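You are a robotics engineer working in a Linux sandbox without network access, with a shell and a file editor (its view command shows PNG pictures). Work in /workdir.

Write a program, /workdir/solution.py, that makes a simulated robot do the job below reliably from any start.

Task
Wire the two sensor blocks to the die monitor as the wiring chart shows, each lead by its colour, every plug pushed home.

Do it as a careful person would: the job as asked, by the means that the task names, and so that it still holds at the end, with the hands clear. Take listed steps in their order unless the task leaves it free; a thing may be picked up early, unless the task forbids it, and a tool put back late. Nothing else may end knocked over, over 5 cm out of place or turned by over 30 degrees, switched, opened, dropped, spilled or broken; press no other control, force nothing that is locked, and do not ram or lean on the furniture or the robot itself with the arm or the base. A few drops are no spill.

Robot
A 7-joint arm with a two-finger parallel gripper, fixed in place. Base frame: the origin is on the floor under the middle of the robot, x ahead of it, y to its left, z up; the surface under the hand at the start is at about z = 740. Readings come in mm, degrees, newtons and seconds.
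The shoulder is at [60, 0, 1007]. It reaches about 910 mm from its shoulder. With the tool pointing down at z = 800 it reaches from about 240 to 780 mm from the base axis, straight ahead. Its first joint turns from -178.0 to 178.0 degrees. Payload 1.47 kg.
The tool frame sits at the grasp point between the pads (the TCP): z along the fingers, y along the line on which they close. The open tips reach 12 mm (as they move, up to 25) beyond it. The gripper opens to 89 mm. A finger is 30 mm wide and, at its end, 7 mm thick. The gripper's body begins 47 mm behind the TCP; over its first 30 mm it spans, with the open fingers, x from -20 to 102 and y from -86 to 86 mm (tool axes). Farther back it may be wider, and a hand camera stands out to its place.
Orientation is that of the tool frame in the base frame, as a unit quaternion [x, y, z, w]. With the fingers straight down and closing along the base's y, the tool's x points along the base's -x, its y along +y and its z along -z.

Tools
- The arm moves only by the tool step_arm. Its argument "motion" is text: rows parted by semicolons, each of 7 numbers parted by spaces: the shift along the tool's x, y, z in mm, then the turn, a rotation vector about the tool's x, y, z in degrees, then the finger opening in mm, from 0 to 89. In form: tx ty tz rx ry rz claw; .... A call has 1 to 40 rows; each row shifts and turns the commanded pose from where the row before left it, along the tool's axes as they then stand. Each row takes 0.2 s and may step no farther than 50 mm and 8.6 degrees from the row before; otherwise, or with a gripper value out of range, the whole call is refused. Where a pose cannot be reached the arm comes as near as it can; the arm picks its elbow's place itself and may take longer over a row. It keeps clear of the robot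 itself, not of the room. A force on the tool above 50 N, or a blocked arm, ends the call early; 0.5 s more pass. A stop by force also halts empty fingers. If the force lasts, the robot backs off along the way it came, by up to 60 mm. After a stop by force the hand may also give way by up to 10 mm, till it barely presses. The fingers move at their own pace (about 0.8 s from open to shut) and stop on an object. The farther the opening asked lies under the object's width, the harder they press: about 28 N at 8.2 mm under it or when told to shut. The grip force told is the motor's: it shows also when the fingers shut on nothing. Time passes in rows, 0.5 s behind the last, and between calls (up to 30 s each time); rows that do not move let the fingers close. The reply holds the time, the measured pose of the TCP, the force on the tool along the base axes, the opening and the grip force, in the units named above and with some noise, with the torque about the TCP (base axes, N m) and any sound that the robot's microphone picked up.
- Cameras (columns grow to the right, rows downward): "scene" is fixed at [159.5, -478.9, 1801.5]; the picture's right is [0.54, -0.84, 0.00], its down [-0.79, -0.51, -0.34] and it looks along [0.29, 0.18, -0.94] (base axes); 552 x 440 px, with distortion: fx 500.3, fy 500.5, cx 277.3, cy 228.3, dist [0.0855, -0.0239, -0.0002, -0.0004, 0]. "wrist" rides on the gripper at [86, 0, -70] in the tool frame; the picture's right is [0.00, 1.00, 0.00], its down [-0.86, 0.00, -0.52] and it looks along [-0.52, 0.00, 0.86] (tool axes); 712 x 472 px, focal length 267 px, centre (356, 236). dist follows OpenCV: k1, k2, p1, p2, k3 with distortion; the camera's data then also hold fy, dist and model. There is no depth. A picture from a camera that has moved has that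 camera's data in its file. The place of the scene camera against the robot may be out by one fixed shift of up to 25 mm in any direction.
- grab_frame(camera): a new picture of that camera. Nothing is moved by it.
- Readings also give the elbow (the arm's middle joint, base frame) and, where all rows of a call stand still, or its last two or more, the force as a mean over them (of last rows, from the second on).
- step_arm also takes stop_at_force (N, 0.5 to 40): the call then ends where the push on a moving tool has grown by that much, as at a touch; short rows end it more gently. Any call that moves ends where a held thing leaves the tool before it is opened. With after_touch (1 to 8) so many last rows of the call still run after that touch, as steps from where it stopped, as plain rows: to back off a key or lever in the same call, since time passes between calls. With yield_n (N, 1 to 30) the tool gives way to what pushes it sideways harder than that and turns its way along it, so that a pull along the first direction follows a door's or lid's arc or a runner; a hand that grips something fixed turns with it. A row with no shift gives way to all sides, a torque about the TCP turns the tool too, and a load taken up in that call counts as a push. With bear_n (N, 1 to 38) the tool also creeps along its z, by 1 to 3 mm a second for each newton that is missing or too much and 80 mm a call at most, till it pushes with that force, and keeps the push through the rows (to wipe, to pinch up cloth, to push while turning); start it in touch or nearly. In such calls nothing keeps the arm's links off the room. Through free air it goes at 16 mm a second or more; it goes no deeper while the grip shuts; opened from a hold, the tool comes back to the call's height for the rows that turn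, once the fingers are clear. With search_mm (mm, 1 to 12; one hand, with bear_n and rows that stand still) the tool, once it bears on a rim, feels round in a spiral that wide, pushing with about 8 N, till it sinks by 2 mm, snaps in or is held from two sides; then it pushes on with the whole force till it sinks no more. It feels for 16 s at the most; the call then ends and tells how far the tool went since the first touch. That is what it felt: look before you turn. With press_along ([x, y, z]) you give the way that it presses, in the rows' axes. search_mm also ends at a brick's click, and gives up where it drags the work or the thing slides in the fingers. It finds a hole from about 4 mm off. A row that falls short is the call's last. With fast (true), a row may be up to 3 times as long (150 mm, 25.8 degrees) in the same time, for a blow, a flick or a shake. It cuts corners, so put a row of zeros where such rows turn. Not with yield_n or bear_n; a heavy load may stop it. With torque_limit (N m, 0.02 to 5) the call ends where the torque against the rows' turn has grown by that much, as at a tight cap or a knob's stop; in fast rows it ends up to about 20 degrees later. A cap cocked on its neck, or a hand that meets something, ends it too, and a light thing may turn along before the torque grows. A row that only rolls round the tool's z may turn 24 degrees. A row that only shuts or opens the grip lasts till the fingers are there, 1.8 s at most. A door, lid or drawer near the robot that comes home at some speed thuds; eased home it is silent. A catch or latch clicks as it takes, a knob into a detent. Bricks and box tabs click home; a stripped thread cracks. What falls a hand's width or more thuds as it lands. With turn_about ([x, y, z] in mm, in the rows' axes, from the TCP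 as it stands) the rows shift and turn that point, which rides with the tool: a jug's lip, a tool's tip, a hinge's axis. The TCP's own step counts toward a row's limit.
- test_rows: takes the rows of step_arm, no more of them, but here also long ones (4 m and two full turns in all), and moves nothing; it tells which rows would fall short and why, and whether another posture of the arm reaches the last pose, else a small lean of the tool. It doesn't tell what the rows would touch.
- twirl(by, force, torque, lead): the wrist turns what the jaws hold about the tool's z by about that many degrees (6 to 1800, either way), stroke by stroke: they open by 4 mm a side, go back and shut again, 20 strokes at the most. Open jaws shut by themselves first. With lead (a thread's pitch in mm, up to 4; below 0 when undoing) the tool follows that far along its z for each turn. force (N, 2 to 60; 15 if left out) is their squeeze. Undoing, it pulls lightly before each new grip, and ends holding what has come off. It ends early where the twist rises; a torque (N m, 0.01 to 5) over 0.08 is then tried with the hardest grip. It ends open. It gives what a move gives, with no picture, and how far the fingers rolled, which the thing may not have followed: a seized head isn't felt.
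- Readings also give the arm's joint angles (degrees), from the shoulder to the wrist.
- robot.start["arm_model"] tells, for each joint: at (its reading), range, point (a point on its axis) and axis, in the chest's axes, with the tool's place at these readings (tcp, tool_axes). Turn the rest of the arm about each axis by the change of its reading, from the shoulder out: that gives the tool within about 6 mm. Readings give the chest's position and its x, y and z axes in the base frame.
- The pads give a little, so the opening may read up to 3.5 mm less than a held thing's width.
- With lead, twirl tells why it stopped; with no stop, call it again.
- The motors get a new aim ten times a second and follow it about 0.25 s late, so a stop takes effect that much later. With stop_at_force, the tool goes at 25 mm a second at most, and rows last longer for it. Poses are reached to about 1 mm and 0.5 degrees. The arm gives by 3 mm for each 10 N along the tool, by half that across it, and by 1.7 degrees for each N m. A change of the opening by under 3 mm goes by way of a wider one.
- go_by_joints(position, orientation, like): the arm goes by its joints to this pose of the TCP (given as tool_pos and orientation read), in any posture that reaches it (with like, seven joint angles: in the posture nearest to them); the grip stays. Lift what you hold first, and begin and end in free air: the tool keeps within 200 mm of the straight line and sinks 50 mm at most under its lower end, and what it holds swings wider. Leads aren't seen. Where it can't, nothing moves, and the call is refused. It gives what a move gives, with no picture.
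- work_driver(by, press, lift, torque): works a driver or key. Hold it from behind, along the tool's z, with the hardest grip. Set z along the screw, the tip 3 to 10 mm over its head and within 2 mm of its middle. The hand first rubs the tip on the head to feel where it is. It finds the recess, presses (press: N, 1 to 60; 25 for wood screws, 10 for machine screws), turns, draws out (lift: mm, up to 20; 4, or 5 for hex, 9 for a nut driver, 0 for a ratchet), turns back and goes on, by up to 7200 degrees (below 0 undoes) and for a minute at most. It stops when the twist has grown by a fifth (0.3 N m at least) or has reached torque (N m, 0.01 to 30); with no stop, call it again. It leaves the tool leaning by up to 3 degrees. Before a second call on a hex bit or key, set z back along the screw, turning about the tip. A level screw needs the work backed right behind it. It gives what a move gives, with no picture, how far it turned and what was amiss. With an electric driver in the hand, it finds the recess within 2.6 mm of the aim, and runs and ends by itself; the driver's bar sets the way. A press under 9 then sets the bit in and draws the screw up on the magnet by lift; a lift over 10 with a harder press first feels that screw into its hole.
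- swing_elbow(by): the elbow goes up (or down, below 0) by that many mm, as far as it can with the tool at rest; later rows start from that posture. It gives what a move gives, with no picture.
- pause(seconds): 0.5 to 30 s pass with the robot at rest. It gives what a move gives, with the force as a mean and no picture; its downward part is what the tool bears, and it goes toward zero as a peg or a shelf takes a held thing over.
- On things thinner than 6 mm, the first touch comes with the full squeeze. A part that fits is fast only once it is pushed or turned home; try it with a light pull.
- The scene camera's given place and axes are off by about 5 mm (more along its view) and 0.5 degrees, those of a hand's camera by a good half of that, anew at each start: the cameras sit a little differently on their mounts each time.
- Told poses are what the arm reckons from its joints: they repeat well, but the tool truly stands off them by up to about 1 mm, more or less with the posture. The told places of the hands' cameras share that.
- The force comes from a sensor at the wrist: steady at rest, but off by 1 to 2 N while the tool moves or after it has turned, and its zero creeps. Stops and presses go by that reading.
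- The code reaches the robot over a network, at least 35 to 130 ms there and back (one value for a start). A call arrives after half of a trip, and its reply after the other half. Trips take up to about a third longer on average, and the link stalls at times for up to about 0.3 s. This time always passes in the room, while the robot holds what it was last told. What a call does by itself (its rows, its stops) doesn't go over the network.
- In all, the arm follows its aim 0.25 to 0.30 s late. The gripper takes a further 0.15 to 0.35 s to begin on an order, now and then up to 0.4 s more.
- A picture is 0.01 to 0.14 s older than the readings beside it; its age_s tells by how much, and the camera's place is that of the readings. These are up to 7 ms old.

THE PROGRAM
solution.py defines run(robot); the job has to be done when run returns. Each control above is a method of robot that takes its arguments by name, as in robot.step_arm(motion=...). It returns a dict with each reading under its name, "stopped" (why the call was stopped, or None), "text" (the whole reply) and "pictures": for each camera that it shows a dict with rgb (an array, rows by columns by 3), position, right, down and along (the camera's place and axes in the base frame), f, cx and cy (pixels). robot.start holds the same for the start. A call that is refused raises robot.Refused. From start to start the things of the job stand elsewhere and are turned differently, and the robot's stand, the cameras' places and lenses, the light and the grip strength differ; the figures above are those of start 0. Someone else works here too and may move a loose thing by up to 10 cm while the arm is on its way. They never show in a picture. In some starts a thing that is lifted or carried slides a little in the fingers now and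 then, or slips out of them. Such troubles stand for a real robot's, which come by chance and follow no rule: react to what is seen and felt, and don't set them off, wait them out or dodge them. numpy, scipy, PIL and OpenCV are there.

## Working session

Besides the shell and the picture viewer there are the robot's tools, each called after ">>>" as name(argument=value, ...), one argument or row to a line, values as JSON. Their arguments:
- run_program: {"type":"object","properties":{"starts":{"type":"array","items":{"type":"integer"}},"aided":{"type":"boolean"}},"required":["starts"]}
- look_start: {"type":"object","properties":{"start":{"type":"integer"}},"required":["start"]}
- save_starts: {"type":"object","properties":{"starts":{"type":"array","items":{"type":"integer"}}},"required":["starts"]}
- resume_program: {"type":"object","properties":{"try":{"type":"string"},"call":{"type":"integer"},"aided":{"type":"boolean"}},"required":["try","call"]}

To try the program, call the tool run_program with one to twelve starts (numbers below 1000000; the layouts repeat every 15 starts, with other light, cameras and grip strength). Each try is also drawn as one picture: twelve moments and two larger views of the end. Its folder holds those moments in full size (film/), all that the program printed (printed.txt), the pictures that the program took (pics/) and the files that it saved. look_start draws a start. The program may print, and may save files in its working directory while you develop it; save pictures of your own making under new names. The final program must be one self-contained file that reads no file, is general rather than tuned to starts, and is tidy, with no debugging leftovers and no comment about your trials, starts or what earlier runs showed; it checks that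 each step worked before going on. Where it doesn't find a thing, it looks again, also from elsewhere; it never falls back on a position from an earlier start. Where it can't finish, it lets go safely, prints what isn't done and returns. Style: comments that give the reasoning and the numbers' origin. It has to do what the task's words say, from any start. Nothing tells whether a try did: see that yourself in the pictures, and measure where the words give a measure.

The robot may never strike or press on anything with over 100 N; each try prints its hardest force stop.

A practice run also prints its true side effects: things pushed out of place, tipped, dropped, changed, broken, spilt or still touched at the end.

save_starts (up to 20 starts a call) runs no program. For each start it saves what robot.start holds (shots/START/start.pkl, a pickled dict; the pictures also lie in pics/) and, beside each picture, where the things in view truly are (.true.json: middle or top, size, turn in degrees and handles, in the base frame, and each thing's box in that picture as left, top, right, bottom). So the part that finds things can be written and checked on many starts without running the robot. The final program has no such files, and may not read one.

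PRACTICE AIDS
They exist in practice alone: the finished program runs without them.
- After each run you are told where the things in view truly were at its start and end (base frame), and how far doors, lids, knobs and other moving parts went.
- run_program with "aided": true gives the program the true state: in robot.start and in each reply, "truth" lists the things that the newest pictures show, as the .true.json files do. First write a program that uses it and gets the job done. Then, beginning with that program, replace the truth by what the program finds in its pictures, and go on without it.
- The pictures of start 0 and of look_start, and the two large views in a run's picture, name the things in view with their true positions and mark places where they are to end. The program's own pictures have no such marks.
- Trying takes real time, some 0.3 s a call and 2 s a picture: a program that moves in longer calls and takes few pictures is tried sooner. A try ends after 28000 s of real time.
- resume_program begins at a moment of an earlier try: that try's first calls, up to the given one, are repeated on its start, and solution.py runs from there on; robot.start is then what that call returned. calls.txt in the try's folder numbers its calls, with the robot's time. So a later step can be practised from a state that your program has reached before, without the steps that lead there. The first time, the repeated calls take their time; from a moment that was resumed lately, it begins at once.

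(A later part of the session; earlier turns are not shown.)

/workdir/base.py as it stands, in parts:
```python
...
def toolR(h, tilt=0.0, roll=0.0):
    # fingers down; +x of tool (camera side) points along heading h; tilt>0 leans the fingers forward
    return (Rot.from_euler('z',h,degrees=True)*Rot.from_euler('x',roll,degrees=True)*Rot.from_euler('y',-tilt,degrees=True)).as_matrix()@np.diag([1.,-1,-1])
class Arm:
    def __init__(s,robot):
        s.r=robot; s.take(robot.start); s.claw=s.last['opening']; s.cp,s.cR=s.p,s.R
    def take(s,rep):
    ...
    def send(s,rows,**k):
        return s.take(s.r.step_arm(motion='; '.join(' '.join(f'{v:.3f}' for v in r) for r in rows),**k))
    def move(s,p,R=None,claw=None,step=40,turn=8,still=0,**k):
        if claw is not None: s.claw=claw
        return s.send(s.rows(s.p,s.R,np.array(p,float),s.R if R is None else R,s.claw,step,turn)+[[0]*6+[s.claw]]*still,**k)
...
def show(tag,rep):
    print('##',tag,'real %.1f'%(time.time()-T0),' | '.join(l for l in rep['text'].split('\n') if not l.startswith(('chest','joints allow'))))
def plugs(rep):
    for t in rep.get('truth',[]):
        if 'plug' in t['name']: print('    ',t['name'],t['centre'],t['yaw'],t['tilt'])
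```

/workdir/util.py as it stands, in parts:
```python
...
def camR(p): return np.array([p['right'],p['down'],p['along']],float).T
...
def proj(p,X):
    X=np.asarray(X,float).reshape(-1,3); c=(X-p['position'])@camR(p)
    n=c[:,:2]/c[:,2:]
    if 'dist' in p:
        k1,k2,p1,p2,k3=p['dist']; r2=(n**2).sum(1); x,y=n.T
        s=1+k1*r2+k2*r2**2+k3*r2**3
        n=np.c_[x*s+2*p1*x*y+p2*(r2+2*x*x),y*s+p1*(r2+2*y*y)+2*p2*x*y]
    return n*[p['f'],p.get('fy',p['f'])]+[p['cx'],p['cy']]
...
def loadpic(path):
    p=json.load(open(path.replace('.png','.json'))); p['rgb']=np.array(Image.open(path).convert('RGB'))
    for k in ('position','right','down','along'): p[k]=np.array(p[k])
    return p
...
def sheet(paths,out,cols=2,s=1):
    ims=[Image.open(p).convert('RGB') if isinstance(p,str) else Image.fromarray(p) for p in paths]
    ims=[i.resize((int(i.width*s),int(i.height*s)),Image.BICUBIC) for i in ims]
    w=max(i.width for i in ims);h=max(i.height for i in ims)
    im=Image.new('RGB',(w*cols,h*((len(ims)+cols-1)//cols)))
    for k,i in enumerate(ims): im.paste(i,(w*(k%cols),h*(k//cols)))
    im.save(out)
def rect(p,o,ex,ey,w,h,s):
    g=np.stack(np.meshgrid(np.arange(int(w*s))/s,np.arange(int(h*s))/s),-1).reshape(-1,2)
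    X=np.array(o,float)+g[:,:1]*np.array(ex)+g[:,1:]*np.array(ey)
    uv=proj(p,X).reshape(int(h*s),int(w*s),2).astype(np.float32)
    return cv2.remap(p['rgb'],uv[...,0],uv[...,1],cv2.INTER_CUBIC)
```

```bash
cd /workdir; ls runs; cat runs/003*/printed.txt; ls runs/003*/pics | grep png
```

```text
002_start0
003_start0
## j real 2.0 time: 3.8 | tool_pos: [449.6, -0.1, 999.7] | orientation: [1.0, -0.002, 0.002, 0.001] | force: [2.5, -1.8, -1.7] | moment: [0.28, 0.37, -0.01] | opening: 88.7 | gripper_force: 0.0 | joint angles: [2.4, -16.6, -2.1, 128.6, -0.7, 67.8, 0.8] | elbow: [25.9, -3.1, 1302.9]
   pic real 3.0
## m real 4.3 time: 6.4 | tool_pos: [420.4, -60.2, 900.2] | orientation: [0.908, 0.0, 0.419, -0.001] | force: [2.4, -0.7, -2.7] | mean force: [1.99, -0.57, -2.34] | moment: [0.08, -0.06, 0.07] | opening: 88.7 | gripper_force: 0.1 | joint angles: [7.3, -23.9, -32.3, 181.1, -18.9, -27.1, -7.3] | elbow: [-13.9, -37.8, 1292.9]
   pic real 5.5
## m real 6.5 time: 8.4 | tool_pos: [420.1, -250.2, 899.7] | orientation: [0.905, 0.001, 0.424, 0.0] | force: [1.9, -0.9, -2.7] | mean force: [1.99, -1.28, -2.97] | moment: [0.09, -0.12, 0.09] | opening: 88.7 | gripper_force: 0.0 | joint angles: [31.9, -44.1, -91.4, 158.2, -43.0, -2.7, -26.1] | elbow: [-86.0, -152.9, 1216.0]
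   pic real 7.4
## m real 8.3 time: 10.4 | tool_pos: [419.8, -420.2, 899.6] | orientation: [0.906, 0.001, 0.423, -0.001] | force: [2.4, -1.1, -3.4] | mean force: [2.1, -1.3, -3.15] | moment: [0.1, -0.14, 0.11] | opening: 88.7 | gripper_force: 0.1 | joint angles: [42.6, -63.4, -99.7, 128.6, -40.5, 20.6, -41.1] | elbow: [-101.0, -218.1, 1130.0]
   pic real 9.1
## m real 10.1 time: 12.4 | tool_pos: [400.3, -250.0, 830.4] | orientation: [0.939, 0.0, 0.344, 0.001] | force: [2.1, -1.1, -2.6] | mean force: [2.01, -0.69, -2.88] | moment: [0.13, -0.01, 0.09] | opening: 88.7 | gripper_force: 0.0 | joint angles: [43.9, -34.5, -105.4, 157.4, -45.2, -5.6, -23.8] | elbow: [-32.9, -159.0, 1241.0]
   pic real 11.2
## m real 12.9 time: 15.8 | tool_pos: [470.5, -250.1, 879.7] | orientation: [0.765, -0.644, -0.001, 0.0] | force: [1.6, -1.8, -1.3] | mean force: [1.89, -1.66, -1.34] | moment: [0.27, 0.25, -0.01] | opening: 88.7 | gripper_force: 0.1 | joint angles: [88.8, -17.4, -117.0, 121.5, -19.7, 52.2, 63.2] | elbow: [104.0, -111.0, 1279.0]
   pic real 13.8
## m real 16.1 time: 21.1 | tool_pos: [470.7, -250.0, 879.8] | orientation: [0.766, 0.643, -0.002, -0.001] | force: [2.0, -1.1, -1.3] | mean force: [1.91, -1.49, -1.3] | moment: [0.17, 0.31, -0.01] | opening: 88.7 | gripper_force: 0.1 | joint angles: [75.1, -45.7, -93.9, 118.4, -50.4, 68.2, -76.1] | elbow: [56.0, -218.0, 1208.9]
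   pic real 17.4
## m real 18.8 time: 23.9 | tool_pos: [387.6, -200.5, 849.6] | orientation: [1.0, 0.001, -0.001, 0.002] | force: [2.8, -1.8, -1.9] | moment: [0.28, 0.41, -0.01] | opening: 30.1 | gripper_force: 0.1 | joint angles: [48.1, -26.6, -79.0, 142.3, -35.9, 49.2, -4.4] | elbow: [17.0, -125.8, 1273.0]
## m real 20.2 time: 27.1 | tool_pos: [387.9, -199.8, 850.4] | orientation: [0.737, -0.676, -0.001, -0.001] | force: [2.1, -1.3, -1.8] | mean force: [1.84, -1.43, -1.53] | moment: [0.19, 0.32, -0.01] | opening: 30.1 | gripper_force: 0.1 | joint angles: [33.5, -12.7, -65.3, 143.8, -16.7, 43.0, 66.2] | elbow: [49.8, -64.0, 1298.1]
   pic real 21.4
## m real 22.1 time: 28.5 | tool_pos: [388.1, -197.6, 789.9] | orientation: [0.737, -0.676, -0.002, -0.002] | force: [1.8, -1.2, -1.1] | mean force: [2.25, -1.33, -1.69] | moment: [0.17, 0.27, -0.01] | opening: 30.1 | gripper_force: 0.1 | joint angles: [38.5, 10.3, -67.5, 146.2, 18.9, 31.4, 39.9] | elbow: [147.0, 7.0, 1292.0]
   pic real 22.8
## m real 24.5 time: 32.2 | tool_pos: [388.0, -198.5, 765.0] | orientation: [0.737, -0.676, 0.002, -0.001] | force: [0.4, 0.2, 0.3] | moment: [-0.01, 0.09, 0.0] | opening: 30.1 | gripper_force: 0.1 | joint angles: [29.9, 16.0, -57.2, 146.0, 29.4, 28.1, 32.4] | elbow: [176.0, 16.0, 1281.0] | stopped in row 15: the force on the tool changed by as much as was asked; the commanded pose now lies on the row's line, as far along as the tool got
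   pic real 25.7
## m real 26.5 time: 33.4 | tool_pos: [388.2, -197.9, 766.9] | orientation: [0.737, -0.676, 0.003, -0.001] | force: [-0.3, 0.2, 0.0] | mean force: [-0.15, 0.32, -0.02] | moment: [-0.03, -0.05, 0.0] | opening: 30.1 | gripper_force: 0.0 | joint angles: [30.6, 15.5, -58.0, 146.1, 28.6, 28.2, 33.0] | elbow: [172.9, 15.1, 1282.0]
   pic real 27.2
## close real 28.4 time: 35.2 | tool_pos: [388.2, -197.9, 766.8] | orientation: [0.737, -0.676, 0.003, -0.001] | force: [-0.1, 0.3, -0.2] | mean force: [-0.18, 0.21, -0.34] | moment: [-0.05, -0.02, 0.0] | opening: 14.9 | gripper_force: 27.3 | joint angles: [30.6, 15.5, -58.0, 146.1, 28.6, 28.2, 33.0] | elbow: [172.9, 15.1, 1282.0]
   pic real 29.3
     yellow plug [357.0, 154.0, 747.0] 5.0 91
     yellow plug [389.0, -202.0, 747.0] -175.0 91
     red plug [448.0, 189.0, 747.0] -3.0 91
     red plug [431.0, -168.0, 747.0] 177.0 91
     blue plug [508.0, 185.0, 747.0] 5.0 91
     blue plug [538.0, -172.0, 747.0] -175.0 91
     white plug [405.0, -383.0, 748.0] 19.0 89
     white plug [529.0, -718.0, 747.0] -160.0 91
     orange plug [427.0, -244.0, 747.0] 3.0 91
     orange plug [446.0, -601.0, 747.0] -177.0 91
## m real 31.1 time: 36.6 | tool_pos: [388.3, -197.9, 817.2] | orientation: [0.737, -0.676, 0.001, 0.002] | force: [0.1, 0.0, -0.4] | mean force: [-0.27, 0.17, -0.31] | moment: [0.0, 0.02, 0.0] | opening: 14.9 | gripper_force: 27.1 | joint angles: [44.4, -3.4, -75.9, 146.0, -6.0, 35.0, 58.5] | elbow: [92.0, -38.9, 1299.9]
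   pic real 32.0
     yellow plug [357.0, 152.0, 747.0] 8.0 91
     yellow plug [389.0, -202.0, 798.0] -175.0 91
     red plug [448.0, 189.0, 747.0] -3.0 91
     red plug [431.0, -168.0, 747.0] 177.0 91
     blue plug [508.0, 185.0, 747.0] 5.0 91
     blue plug [538.0, -172.0, 747.0] -175.0 91
     white plug [405.0, -383.0, 748.0] 19.0 89
     white plug [529.0, -718.0, 747.0] -160.0 91
     orange plug [427.0, -244.0, 747.0] 3.0 91
     orange plug [446.0, -601.0, 747.0] -177.0 91
## m real 36.8 time: 39.9 | tool_pos: [480.2, -149.5, 819.9] | orientation: [1.0, -0.001, 0.001, -0.001] | force: [0.8, -0.5, -0.7] | mean force: [0.89, -0.44, -0.8] | moment: [0.08, 0.12, -0.01] | opening: 14.9 | gripper_force: 27.9 | joint angles: [29.6, 13.8, -49.3, 132.5, 16.7, 39.5, -31.8] | elbow: [169.0, 16.0, 1282.9]
   pic real 38.1
     yellow plug [354.0, 129.0, 747.0] -1.0 90
     yellow plug [484.0, -150.0, 801.0] -90.0 91
     red plug [448.0, 189.0, 747.0] -3.0 91
     red plug [431.0, -168.0, 747.0] 177.0 91
     blue plug [508.0, 185.0, 747.0] 5.0 91
     blue plug [538.0, -172.0, 747.0] -175.0 91
     white plug [405.0, -383.0, 748.0] 19.0 89
     white plug [529.0, -718.0, 747.0] -160.0 91
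     orange plug [427.0, -244.0, 747.0] 3.0 91
     orange plug [446.0, -601.0, 747.0] -177.0 91
   pic real 38.7
## m real 40.5 time: 41.5 | tool_pos: [520.0, -149.4, 803.0] | orientation: [1.0, 0.002, 0.002, -0.001] | force: [0.8, -0.6, -1.1] | mean force: [1.06, -0.31, -1.07] | moment: [0.09, 0.11, -0.02] | opening: 14.9 | gripper_force: 27.9 | joint angles: [26.0, 23.8, -45.0, 124.2, 25.9, 41.4, -36.8] | elbow: [212.9, 33.1, 1260.2]
   pic real 41.4
     yellow plug [355.0, 122.0, 747.0] 8.0 90
     yellow plug [524.0, -150.0, 783.0] -90.0 91
     red plug [431.0, -168.0, 747.0] 177.0 91
     blue plug [508.0, 185.0, 747.0] 5.0 91
     blue plug [538.0, -172.0, 747.0] -175.0 91
     white plug [405.0, -383.0, 748.0] 19.0 89
     white plug [529.0, -718.0, 747.0] -160.0 91
     orange plug [427.0, -244.0, 747.0] 3.0 91
     orange plug [446.0, -601.0, 747.0] -177.0 91
     green plug [515.0, -321.0, 747.0] -12.0 91
000_scene.png
000_wrist.png
002_wrist.png
005_wrist.png
007_wrist.png
009_wrist.png
012_wrist.png
014_wrist.png
017_wrist.png
021_wrist.png
023_wrist.png
026_wrist.png
028_wrist.png
030_wrist.png
032_wrist.png
035_wrist.png
036_scene.png
038_wrist.png
```

```bash
cd /workdir; python -c "
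from util import *
sheet([f'runs/003_start0/pics/{n:03d}_wrist.png' for n in (2,7,12,14,21,26,32,38)],'v/a.png')"
```

```text
(no output)
```

View /workdir/v/a.png

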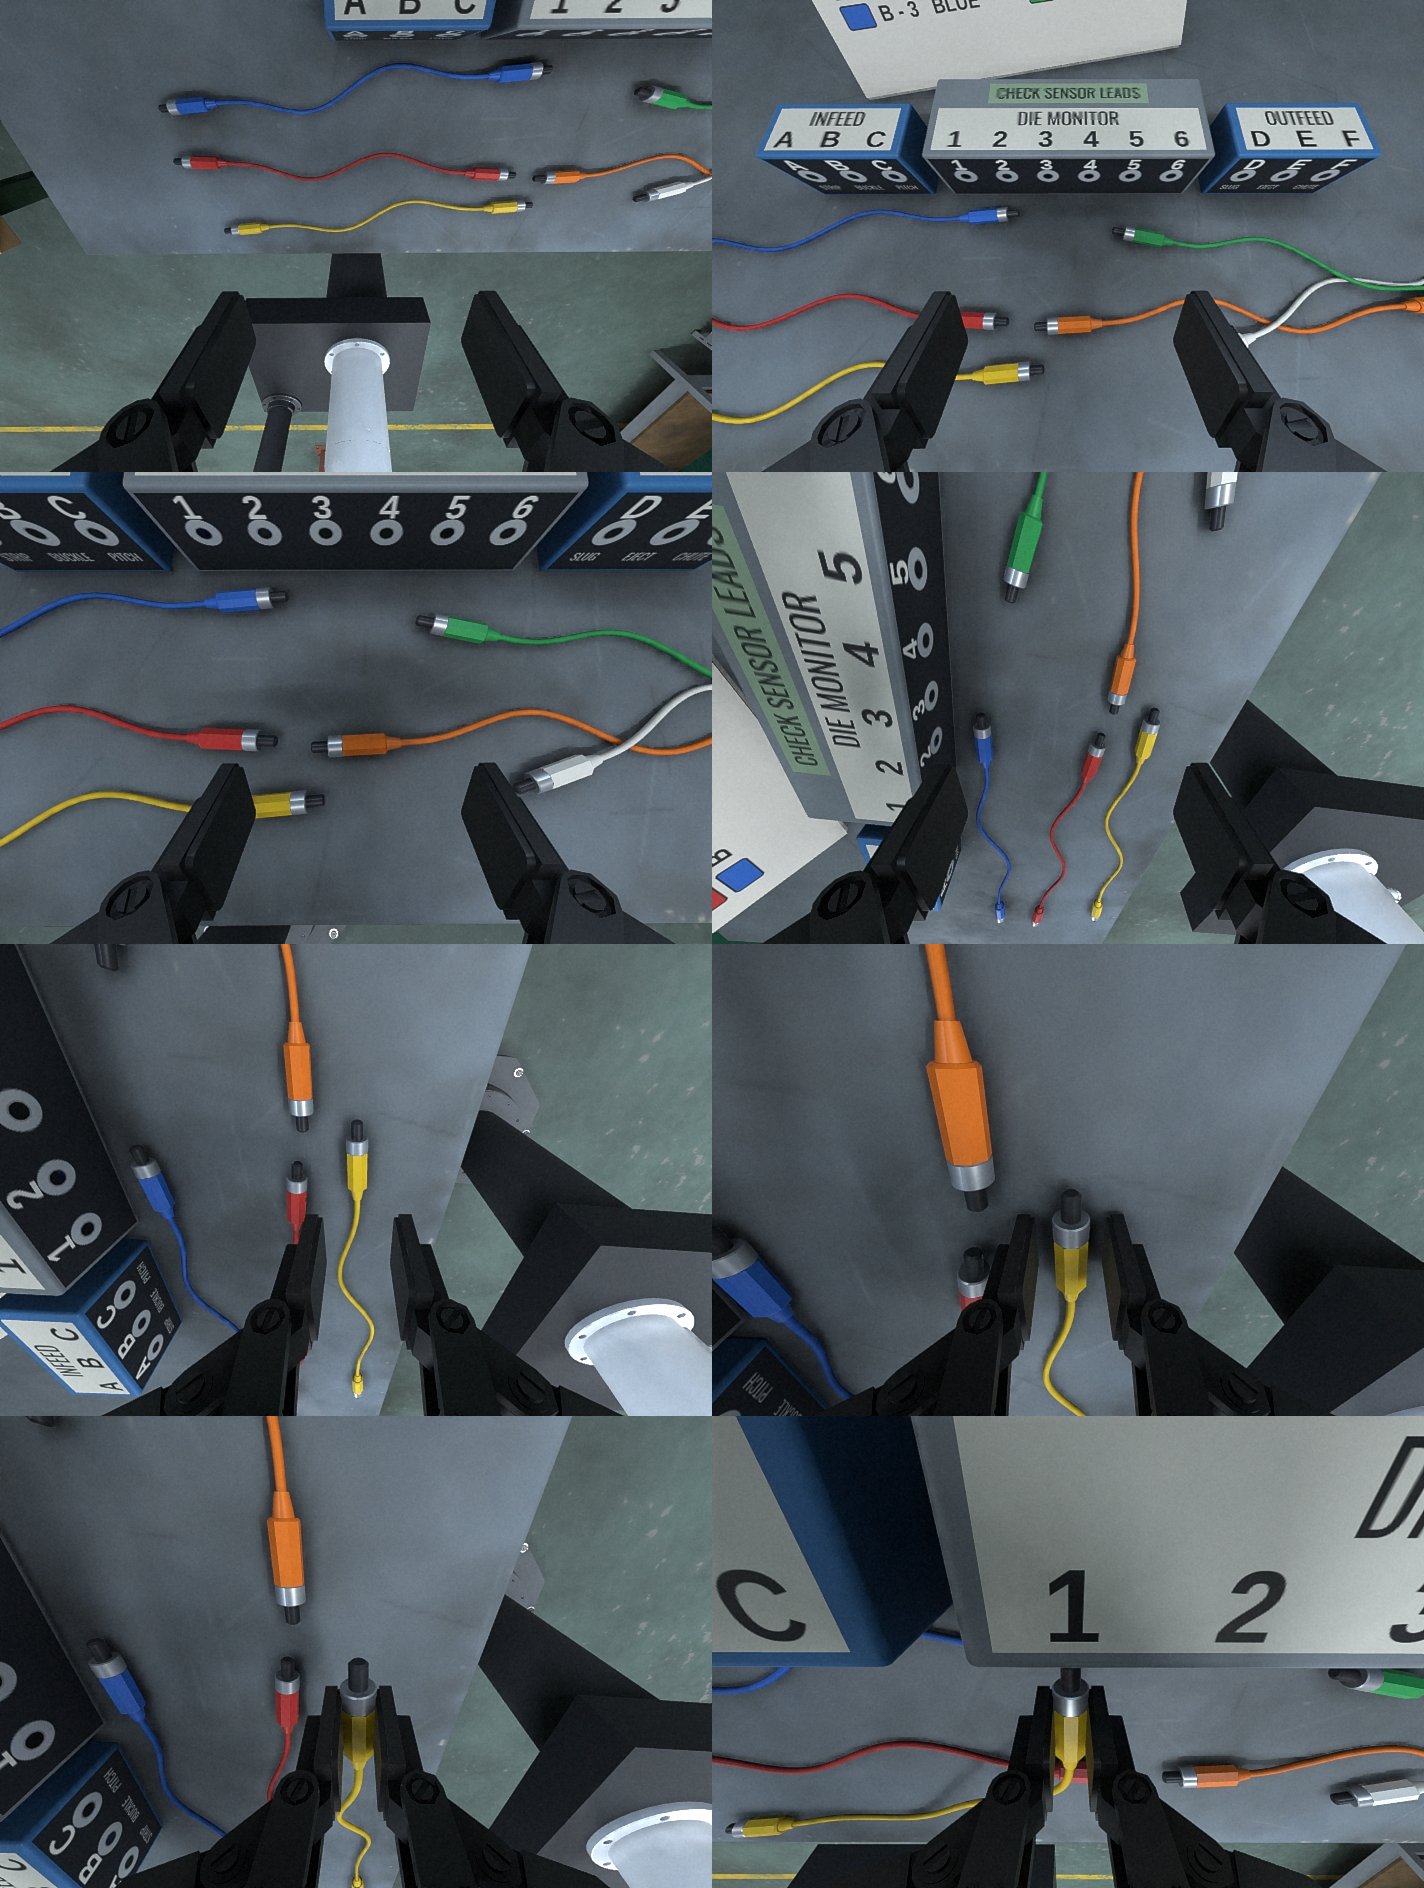

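View /workdir/runs/003_start0/film.png

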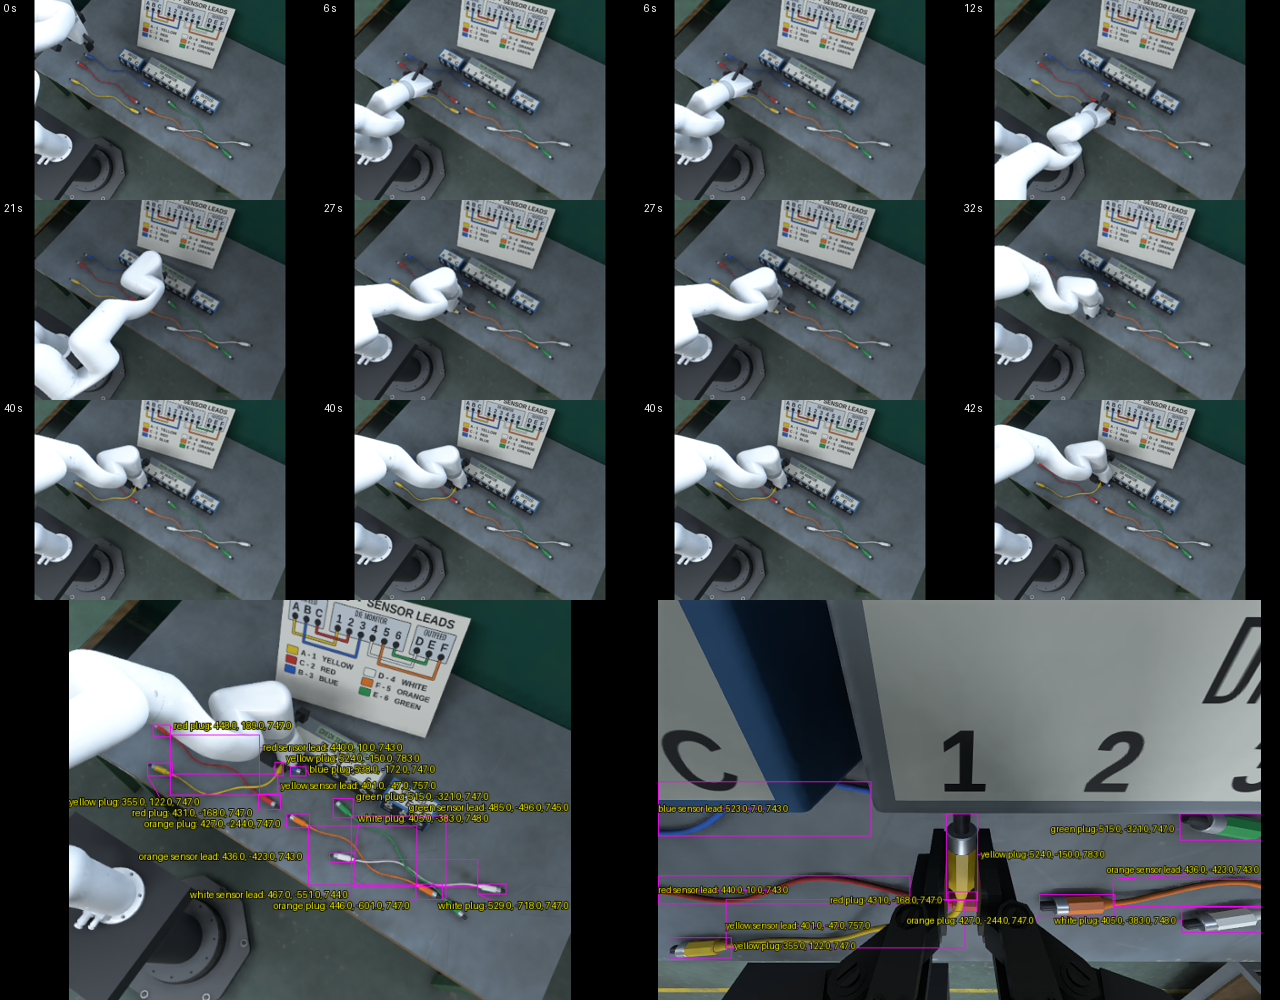

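```bash
cd /workdir; cat > ba.py <<'E'
from util import *
import glob
from scipy.optimize import least_squares
from scipy.spatial.transform import Rotation as Rot
from scipy.ndimage import map_coordinates, gaussian_filter
U=np.array([-250,-210,-170,-100,-60,-20,20,60,100,170,210,250.])
def ring(p,c,ex,dbg=False):
    ez=np.array([0,0,1.]); s=4; H=22
    g=rect(p,c-H*ex+H*ez,ex,-ez,2*H,2*H,s).astype(np.float32).mean(2)
    yy,xx=np.mgrid[-14*s:14*s+1,-14*s:14*s+1]/s; r=np.hypot(xx,yy)
    T=gaussian_filter(((r>4.5)&(r<10.7)).astype(np.float32),2)
    m=cv2.matchTemplate(g,T,cv2.TM_CCOEFF_NORMED); _,sc,_,(x,y)=cv2.minMaxLoc(m)
    x+=14*s;y+=14*s
    if sc<0.7: return None
    gs=gaussian_filter(g,1.0)
    res=[]
    for r0,sg,angs in ((4.5,1,np.arange(0,360,10)),(10.7,-1,np.arange(-35,216,7))):
        a=np.radians(angs); rr=r0+np.arange(-2,2.01,.1)
        pr=map_coordinates(gs,[y+s*np.outer(np.sin(a),rr),x+s*np.outer(np.cos(a),rr)],order=1)
        d=np.clip(sg*np.diff(pr,axis=1),0,None)**2; rm=(rr[1:]+rr[:-1])/2
        re=(d*rm).sum(1)/(d.sum(1)+1e-9)
        A=np.c_[np.cos(a),np.sin(a),np.ones(len(a))]; q=np.linalg.lstsq(A,re,rcond=None)[0]
        res.append((q,np.std(A@q-re)))
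    q=res[1][0]
    X=c+(x/s-H+q[0])*ex-(y/s-H+q[1])*ez
    return proj(p,X)[0],sc,res
if __name__=='__main__':
    obs=[];P=[]
    for f in sorted(glob.glob('runs/00[23]_start0/pics/*wrist.png')):
        p=loadpic(f); P.append(p)
        for k,u in enumerate(U):
            c=np.array([563,-249.5-u,785.]); uv=proj(p,c)[0]; v=c-p['position']
            if v@p['along']<20 or not(20<uv[0]<692 and 15<uv[1]<457) or v[0]/np.linalg.norm(v)<0.3: continue
            r=ring(p,c,np.array([0,-1.,0]))
            if r and r[2][1][1]<0.3: obs.append((len(P)-1,k,r[0]))
            if r and k in(1,5): print(f[5:],k,'%.2f'%r[1],[np.round(q,2).tolist() for q,s in r[2]],[round(s,2) for q,s in r[2]])
    def res(x,mode=0):
        out=[]
        for i,k,uv in obs:
            p=P[i];R=camR(p);q=dict(p);R2=R@Rot.from_rotvec(x[3:6],degrees=True).as_matrix()
            q['position']=p['position']+R@x[:3];q['right'],q['down'],q['along']=R2.T; q['f']=p['f']*(1+x[6]/100)
            c=x[7:].reshape(12,3)[k]
            out.append((proj(q,c)[0]-uv)*np.linalg.norm(c-p['position'])/267)
        return np.r_[np.ravel(out),x[6]*1e-2]
    x0=np.r_[np.zeros(7),np.ravel([[563,-249.5-u,785.] for u in U])]
    s=least_squares(res,x0,loss='soft_l1',f_scale=.3); print(np.round(s.x[:7],2)); print(np.round(s.x[7:].reshape(12,3),2))
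    r=res(s.x)[:-1].reshape(-1,2); print(len(obs),r.std(0))
    for i in range(len(P)):
        m=[j for j,o in enumerate(obs) if o[0]==i]
        if m: print(i,len(m),np.round(r[m].mean(0),2),np.round(r[m].std(0),2))
E
python ba.py
```

```text
002_start0/pics/000_wrist.png 1 0.86 [[0.01, -0.08, 4.37], [-0.03, -0.2, 10.72]] [np.float64(0.13), np.float64(0.12)]
002_start0/pics/000_wrist.png 5 0.86 [[0.15, -0.27, 4.5], [-0.1, -0.43, 10.67]] [np.float64(0.12), np.float64(0.15)]
002_start0/pics/002_wrist.png 1 0.83 [[-0.13, -0.17, 4.44], [-0.04, -0.34, 10.64]] [np.float64(0.09), np.float64(0.14)]
002_start0/pics/002_wrist.png 5 0.87 [[0.15, -0.45, 4.46], [0.0, -0.4, 10.68]] [np.float64(0.09), np.float64(0.14)]
002_start0/pics/004_wrist.png 1 0.78 [[0.04, -0.22, 4.52], [0.07, -0.27, 10.65]] [np.float64(0.05), np.float64(0.07)]
002_start0/pics/004_wrist.png 5 0.87 [[0.16, -0.21, 4.51], [-0.03, -0.31, 10.54]] [np.float64(0.06), np.float64(0.11)]
002_start0/pics/006_wrist.png 1 0.82 [[-0.07, -0.2, 4.52], [0.03, -0.24, 10.64]] [np.float64(0.05), np.float64(0.04)]
002_start0/pics/006_wrist.png 5 0.87 [[0.08, -0.15, 4.57], [-0.11, -0.14, 10.58]] [np.float64(0.07), np.float64(0.07)]
002_start0/pics/011_wrist.png 1 0.83 [[-0.16, -0.19, 4.48], [0.16, -0.35, 10.72]] [np.float64(0.06), np.float64(0.12)]
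002_start0/pics/011_wrist.png 5 0.86 [[-0.12, -0.18, 4.55], [-0.04, -0.36, 10.66]] [np.float64(0.04), np.float64(0.13)]
002_start0/pics/014_wrist.png 1 0.80 [[-0.25, -0.1, 4.47], [0.04, -0.19, 10.72]] [np.float64(0.06), np.float64(0.11)]
002_start0/pics/014_wrist.png 5 0.87 [[-0.06, -0.14, 4.53], [0.04, -0.13, 10.64]] [np.float64(0.05), np.float64(0.12)]
002_start0/pics/016_wrist.png 1 0.81 [[-0.31, -0.3, 4.49], [0.15, -0.5, 10.88]] [np.float64(0.1), np.float64(0.1)]
002_start0/pics/016_wrist.png 5 0.89 [[-0.16, -0.3, 4.48], [0.09, -0.41, 10.76]] [np.float64(0.09), np.float64(0.17)]
002_start0/pics/019_wrist.png 5 0.86 [[0.08, -0.18, 4.53], [0.01, -0.23, 10.49]] [np.float64(0.07), np.float64(0.06)]
002_start0/pics/021_wrist.png 5 0.86 [[0.08, -0.14, 4.55], [0.01, -0.15, 10.51]] [np.float64(0.05), np.float64(0.07)]
002_start0/pics/023_wrist.png 5 0.87 [[0.06, -0.23, 4.53], [0.01, -0.21, 10.5]] [np.float64(0.05), np.float64(0.06)]
002_start0/pics/025_wrist.png 5 0.87 [[0.13, -0.13, 4.54], [0.05, -0.12, 10.5]] [np.float64(0.05), np.float64(0.06)]
002_start0/pics/028_wrist.png 5 0.88 [[-0.1, -0.02, 4.51], [-0.15, -0.08, 10.54]] [np.float64(0.06), np.float64(0.07)]
003_start0/pics/000_wrist.png 1 0.86 [[0.01, -0.08, 4.37], [-0.03, -0.2, 10.72]] [np.float64(0.13), np.float64(0.12)]
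003_start0/pics/000_wrist.png 5 0.86 [[0.15, -0.27, 4.5], [-0.1, -0.43, 10.67]] [np.float64(0.12), np.float64(0.15)]
003_start0/pics/005_wrist.png 1 0.84 [[-0.06, -0.31, 4.49], [0.05, -0.52, 10.87]] [np.float64(0.12), np.float64(0.12)]
003_start0/pics/005_wrist.png 5 0.89 [[0.05, -0.06, 4.5], [-0.2, -0.34, 10.79]] [np.float64(0.12), np.float64(0.14)]
003_start0/pics/007_wrist.png 1 0.83 [[-0.35, -0.28, 4.59], [0.1, -0.59, 10.96]] [np.float64(0.11), np.float64(0.13)]
003_start0/pics/007_wrist.png 5 0.89 [[-0.14, -0.09, 4.48], [-0.03, -0.31, 10.82]] [np.float64(0.09), np.float64(0.13)]
003_start0/pics/009_wrist.png 5 0.88 [[-0.16, -0.21, 4.49], [0.24, -0.57, 10.91]] [np.float64(0.13), np.float64(0.12)]
003_start0/pics/012_wrist.png 1 0.83 [[-0.19, -0.17, 4.61], [0.23, -0.44, 10.9]] [np.float64(0.06), np.float64(0.09)]
003_start0/pics/012_wrist.png 5 0.88 [[-0.0, -0.1, 4.54], [0.11, -0.29, 10.67]] [np.float64(0.05), np.float64(0.08)]
003_start0/pics/014_wrist.png 5 0.87 [[-0.34, -0.08, 4.47], [0.07, -0.5, 10.62]] [np.float64(0.07), np.float64(0.09)]
003_start0/pics/017_wrist.png 5 0.87 [[-0.01, 0.08, 4.46], [-0.15, -0.27, 10.44]] [np.float64(0.05), np.float64(0.07)]
003_start0/pics/021_wrist.png 1 0.82 [[-0.34, -0.07, 4.51], [0.11, -0.28, 10.78]] [np.float64(0.07), np.float64(0.06)]
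003_start0/pics/032_wrist.png 1 0.81 [[-0.34, -0.03, 4.57], [0.1, -0.13, 10.73]] [np.float64(0.06), np.float64(0.05)]
[-0.76 -1.59  4.6  -0.06  0.07  0.11 -0.03]
[[ 5.6335e+02  5.2000e-01  7.8025e+02]
 [ 5.6343e+02 -3.9450e+01  7.8016e+02]
 [ 5.6350e+02 -7.9420e+01  7.8016e+02]
 [ 5.6363e+02 -1.4938e+02  7.8009e+02]
 [ 5.6372e+02 -1.8934e+02  7.8006e+02]
 [ 5.6379e+02 -2.2931e+02  7.8004e+02]
 [ 5.6389e+02 -2.6929e+02  7.8006e+02]
 [ 5.6399e+02 -3.0930e+02  7.7995e+02]
 [ 5.6406e+02 -3.4929e+02  7.7994e+02]
 [ 5.6411e+02 -4.1924e+02  7.8015e+02]
 [ 5.6417e+02 -4.5921e+02  7.8016e+02]
 [ 5.6429e+02 -4.9928e+02  7.7999e+02]]
157 [0.31636762 0.20758934]
0 9 [-0.07  0.01] [0.03 0.04]
1 9 [0.08 0.19] [0.06 0.07]
2 6 [-0.07 -0.72] [0.12 0.17]
3 4 [ 0.37 -0.04] [0.03 0.08]
4 10 [ 0.65 -0.12] [0.23 0.06]
5 10 [-0.3  -0.04] [0.19 0.07]
6 12 [0.01 0.17] [0.03 0.1 ]
7 6 [-0.28  0.09] [0.09 0.06]
8 6 [ 0.03 -0.17] [0.17 0.06]
9 5 [0.88 0.43] [0.14 0.17]
10 5 [0.26 0.13] [0.06 0.05]
11 8 [-0.34 -0.1 ] [0.08 0.07]
12 9 [-0.07  0.01] [0.03 0.04]
14 9 [0.15 0.03] [0.11 0.06]
15 12 [ 0.11 -0.07] [0.14 0.04]
16 9 [0.03 0.05] [0.06 0.05]
17 10 [-0.24  0.09] [0.15 0.04]
18 4 [ 0.03 -0.12] [0.09 0.03]
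19 4 [-0.04 -0.23] [0.02 0.02]
20 5 [-0.41 -0.07] [0.21 0.07]
21 1 [ 0.53 -0.37] [0. 0.]
25 4 [-0.01  0.07] [0.16 0.07]
```

```bash
cd /workdir; tail -4 runs/003*/calls.txt; cat > ex3.py <<'E'
def run(robot):
    a=Arm(robot)
    def brief(tag,r): print(tag,r['tool_pos'],r['force'],r.get('mean force'),r['moment'],r['opening'],r['stopped'] and r['stopped'][:30],[ (k,v) for k,v in r.items() if 'sound' in k or 'hear' in k])
    for dy,dz in [(6,0),(4,0),(3,0),(2,0),(1,0),(-4,0),(-3,0),(-2,0),(0,4),(0,3),(0,2),(0,-4),(0,-3),(0,-2),(0,0)]:
        for _ in range(2): a.move([528,-149.4+dy,799.6+dz],toolR(0),still=1)
        f0=a.last['force']; p0=a.p
        r=a.move(a.p+[20,0,0],step=1,stop_at_force=4)
        brief(f'{dy} {dz} from {p0} {f0} ->',r)
        if (dy,dz)!=(0,0): a.move(a.p-[a.p[0]-528,0,0],step=4)
    plugs(robot.grab_frame(camera='wrist'))
    for k in range(14):
        r=a.send([[1,0,0,0,0,0,0],[0]*7,[0]*7]); show('push',r)
        if abs(r['force'][0])>28: break
    plugs(robot.grab_frame(camera='wrist'))
    for k in range(16):
        r=a.send([[-1,0,0,0,0,0,0],[0]*7,[0]*7]); show('pull',r)
    plugs(robot.grab_frame(camera='wrist'))
E
sed -i "s/s.claw=s.last\['opening'\]/s.claw=0 if s.last['gripper_force']>10 else s.last['opening']/" base.py; cat base.py ex3.py > solution.py
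```

```text
29 39.9 s grab_frame
30 40.0 s grab_frame
31 41.5 s step_arm
32 41.7 s grab_frame
```

>>> resume_program(
  try="003_start0",
  call=31,
  aided=true,
)

```text
start 0: the program ran to its end; ended at 163 s after 92 calls; force stops 0; side effects: dg yellow lead b is still touched; picture: runs/004_start0/film.png
truly, at the start (base frame, mm): yellow sensor lead middle [372.0, -24.0, 743.0]; yellow plug middle [357.0, 154.0, 747.0], turned 5.0 degrees; yellow plug middle [388.0, -202.0, 747.0], turned -175.0 degrees; red sensor lead middle [440.0, 10.0, 743.0]; red plug middle [448.0, 189.0, 747.0], turned -3.0 degrees; red plug middle [431.0, -168.0, 747.0], turned 177.0 degrees; blue sensor lead middle [523.0, 7.0, 743.0]; blue plug middle [508.0, 185.0, 747.0], turned 5.0 degrees; blue plug middle [538.0, -172.0, 747.0], turned -175.0 degrees; white sensor lead middle [467.0, -551.0, 744.0]; white plug middle [405.0, -383.0, 748.0], turned 19.0 degrees; white plug middle [529.0, -718.0, 747.0], turned -160.0 degrees; orange sensor lead middle [436.0, -423.0, 743.0]; orange plug middle [427.0, -244.0, 747.0], turned 3.0 degrees; orange plug middle [446.0, -601.0, 747.0], turned -177.0 degrees; green sensor lead middle [485.0, -496.0, 745.0]
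truly, at the end (base frame, mm): yellow sensor lead middle [410.0, -54.0, 755.0]; yellow plug middle [355.0, 110.0, 747.0], turned 13.0 degrees; yellow plug middle [541.0, -150.0, 780.0], turned -90.0 degrees; red sensor lead middle [440.0, 10.0, 743.0]; red plug middle [448.0, 189.0, 747.0], turned -3.0 degrees; red plug middle [431.0, -168.0, 747.0], turned 177.0 degrees; blue sensor lead middle [523.0, 7.0, 743.0]; blue plug middle [538.0, -172.0, 747.0], turned -175.0 degrees; white sensor lead middle [467.0, -551.0, 744.0]; white plug middle [405.0, -383.0, 748.0], turned 19.0 degrees; white plug middle [529.0, -718.0, 747.0], turned -160.0 degrees; orange sensor lead middle [436.0, -423.0, 743.0]; orange plug middle [427.0, -244.0, 747.0], turned 3.0 degrees; orange plug middle [446.0, -601.0, 747.0], turned -177.0 degrees; green sensor lead middle [485.0, -496.0, 745.0]; green plug middle [515.0, -321.0, 747.0], turned -12.0 degrees
elbow: [230.1, 26.0, 1249.9]
## pull real 211.8 time: 156.8 | tool_pos: [545.3, -149.7, 799.1] | orientation: [1.0, -0.001, 0.003, -0.003] | force: [9.1, -2.7, -6.7] | mean force: [9.07, -2.66, -6.84] | moment: [-0.03, 0.03, -0.08] | opening: 14.9 | gripper_force: 28.1 | joint angles: [19.8, 26.6, -38.6, 118.8, 25.0, 42.4, -34.7] | elbow: [228.8, 26.1, 1250.9]
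## pull real 213.2 time: 158.0 | tool_pos: [544.6, -149.5, 799.3] | orientation: [1.0, 0.0, 0.003, -0.003] | force: [9.3, -1.8, -6.8] | mean force: [9.37, -1.84, -6.79] | moment: [-0.02, 0.05, -0.06] | opening: 14.9 | gripper_force: 27.3 | joint angles: [19.7, 26.5, -38.6, 118.9, 25.0, 42.3, -34.9] | elbow: [228.8, 26.1, 1250.9]
## pull real 214.4 time: 159.2 | tool_pos: [543.3, -149.6, 799.1] | orientation: [1.0, -0.001, 0.003, -0.002] | force: [9.4, -2.5, -7.4] | mean force: [9.37, -2.53, -7.31] | moment: [-0.06, 0.1, -0.08] | opening: 14.9 | gripper_force: 27.9 | joint angles: [19.9, 26.3, -38.7, 119.2, 24.9, 42.2, -34.7] | elbow: [228.1, 26.0, 1251.9]
## pull real 215.8 time: 160.3 | tool_pos: [540.0, -149.6, 799.2] | orientation: [1.0, 0.0, 0.001, -0.003] | force: [3.2, -0.9, -3.2] | mean force: [6.35, -1.22, -5.48] | moment: [0.0, 0.01, -0.04] | opening: 14.9 | gripper_force: 28.0 | joint angles: [19.9, 25.9, -38.9, 119.7, 24.7, 42.3, -34.8] | elbow: [226.0, 25.1, 1252.8]
## pull real 217.1 time: 161.5 | tool_pos: [539.2, -149.5, 799.1] | orientation: [1.0, -0.001, 0.002, -0.003] | force: [3.1, -1.6, -2.4] | mean force: [3.21, -1.67, -2.53] | moment: [0.02, 0.02, -0.04] | opening: 14.9 | gripper_force: 27.9 | joint angles: [20.0, 25.8, -38.9, 120.0, 24.7, 42.1, -34.8] | elbow: [225.0, 24.9, 1253.0]
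## pull real 219.0 time: 162.7 | tool_pos: [536.8, -149.8, 799.0] | orientation: [1.0, 0.0, 0.001, -0.004] | force: [0.9, 0.0, -0.7] | mean force: [0.72, -0.16, -1.04] | moment: [0.03, 0.07, 0.0] | opening: 14.9 | gripper_force: 28.6 | joint angles: [20.0, 25.4, -39.0, 120.4, 24.6, 42.0, -34.9] | elbow: [223.8, 25.1, 1254.0] | heard: pop
     yellow plug [355.0, 110.0, 747.0] 13.0 90
     yellow plug [541.0, -150.0, 780.0] -90.0 90
     red plug [448.0, 189.0, 747.0] -3.0 91
     red plug [431.0, -168.0, 747.0] 177.0 91
     blue plug [508.0, 185.0, 747.0] 5.0 91
     blue plug [538.0, -172.0, 747.0] -175.0 91
     white plug [405.0, -383.0, 748.0] 19.0 89
     white plug [529.0, -718.0, 747.0] -160.0 91
     orange plug [427.0, -244.0, 747.0] 3.0 91
     orange plug [446.0, -601.0, 747.0] -177.0 91
```

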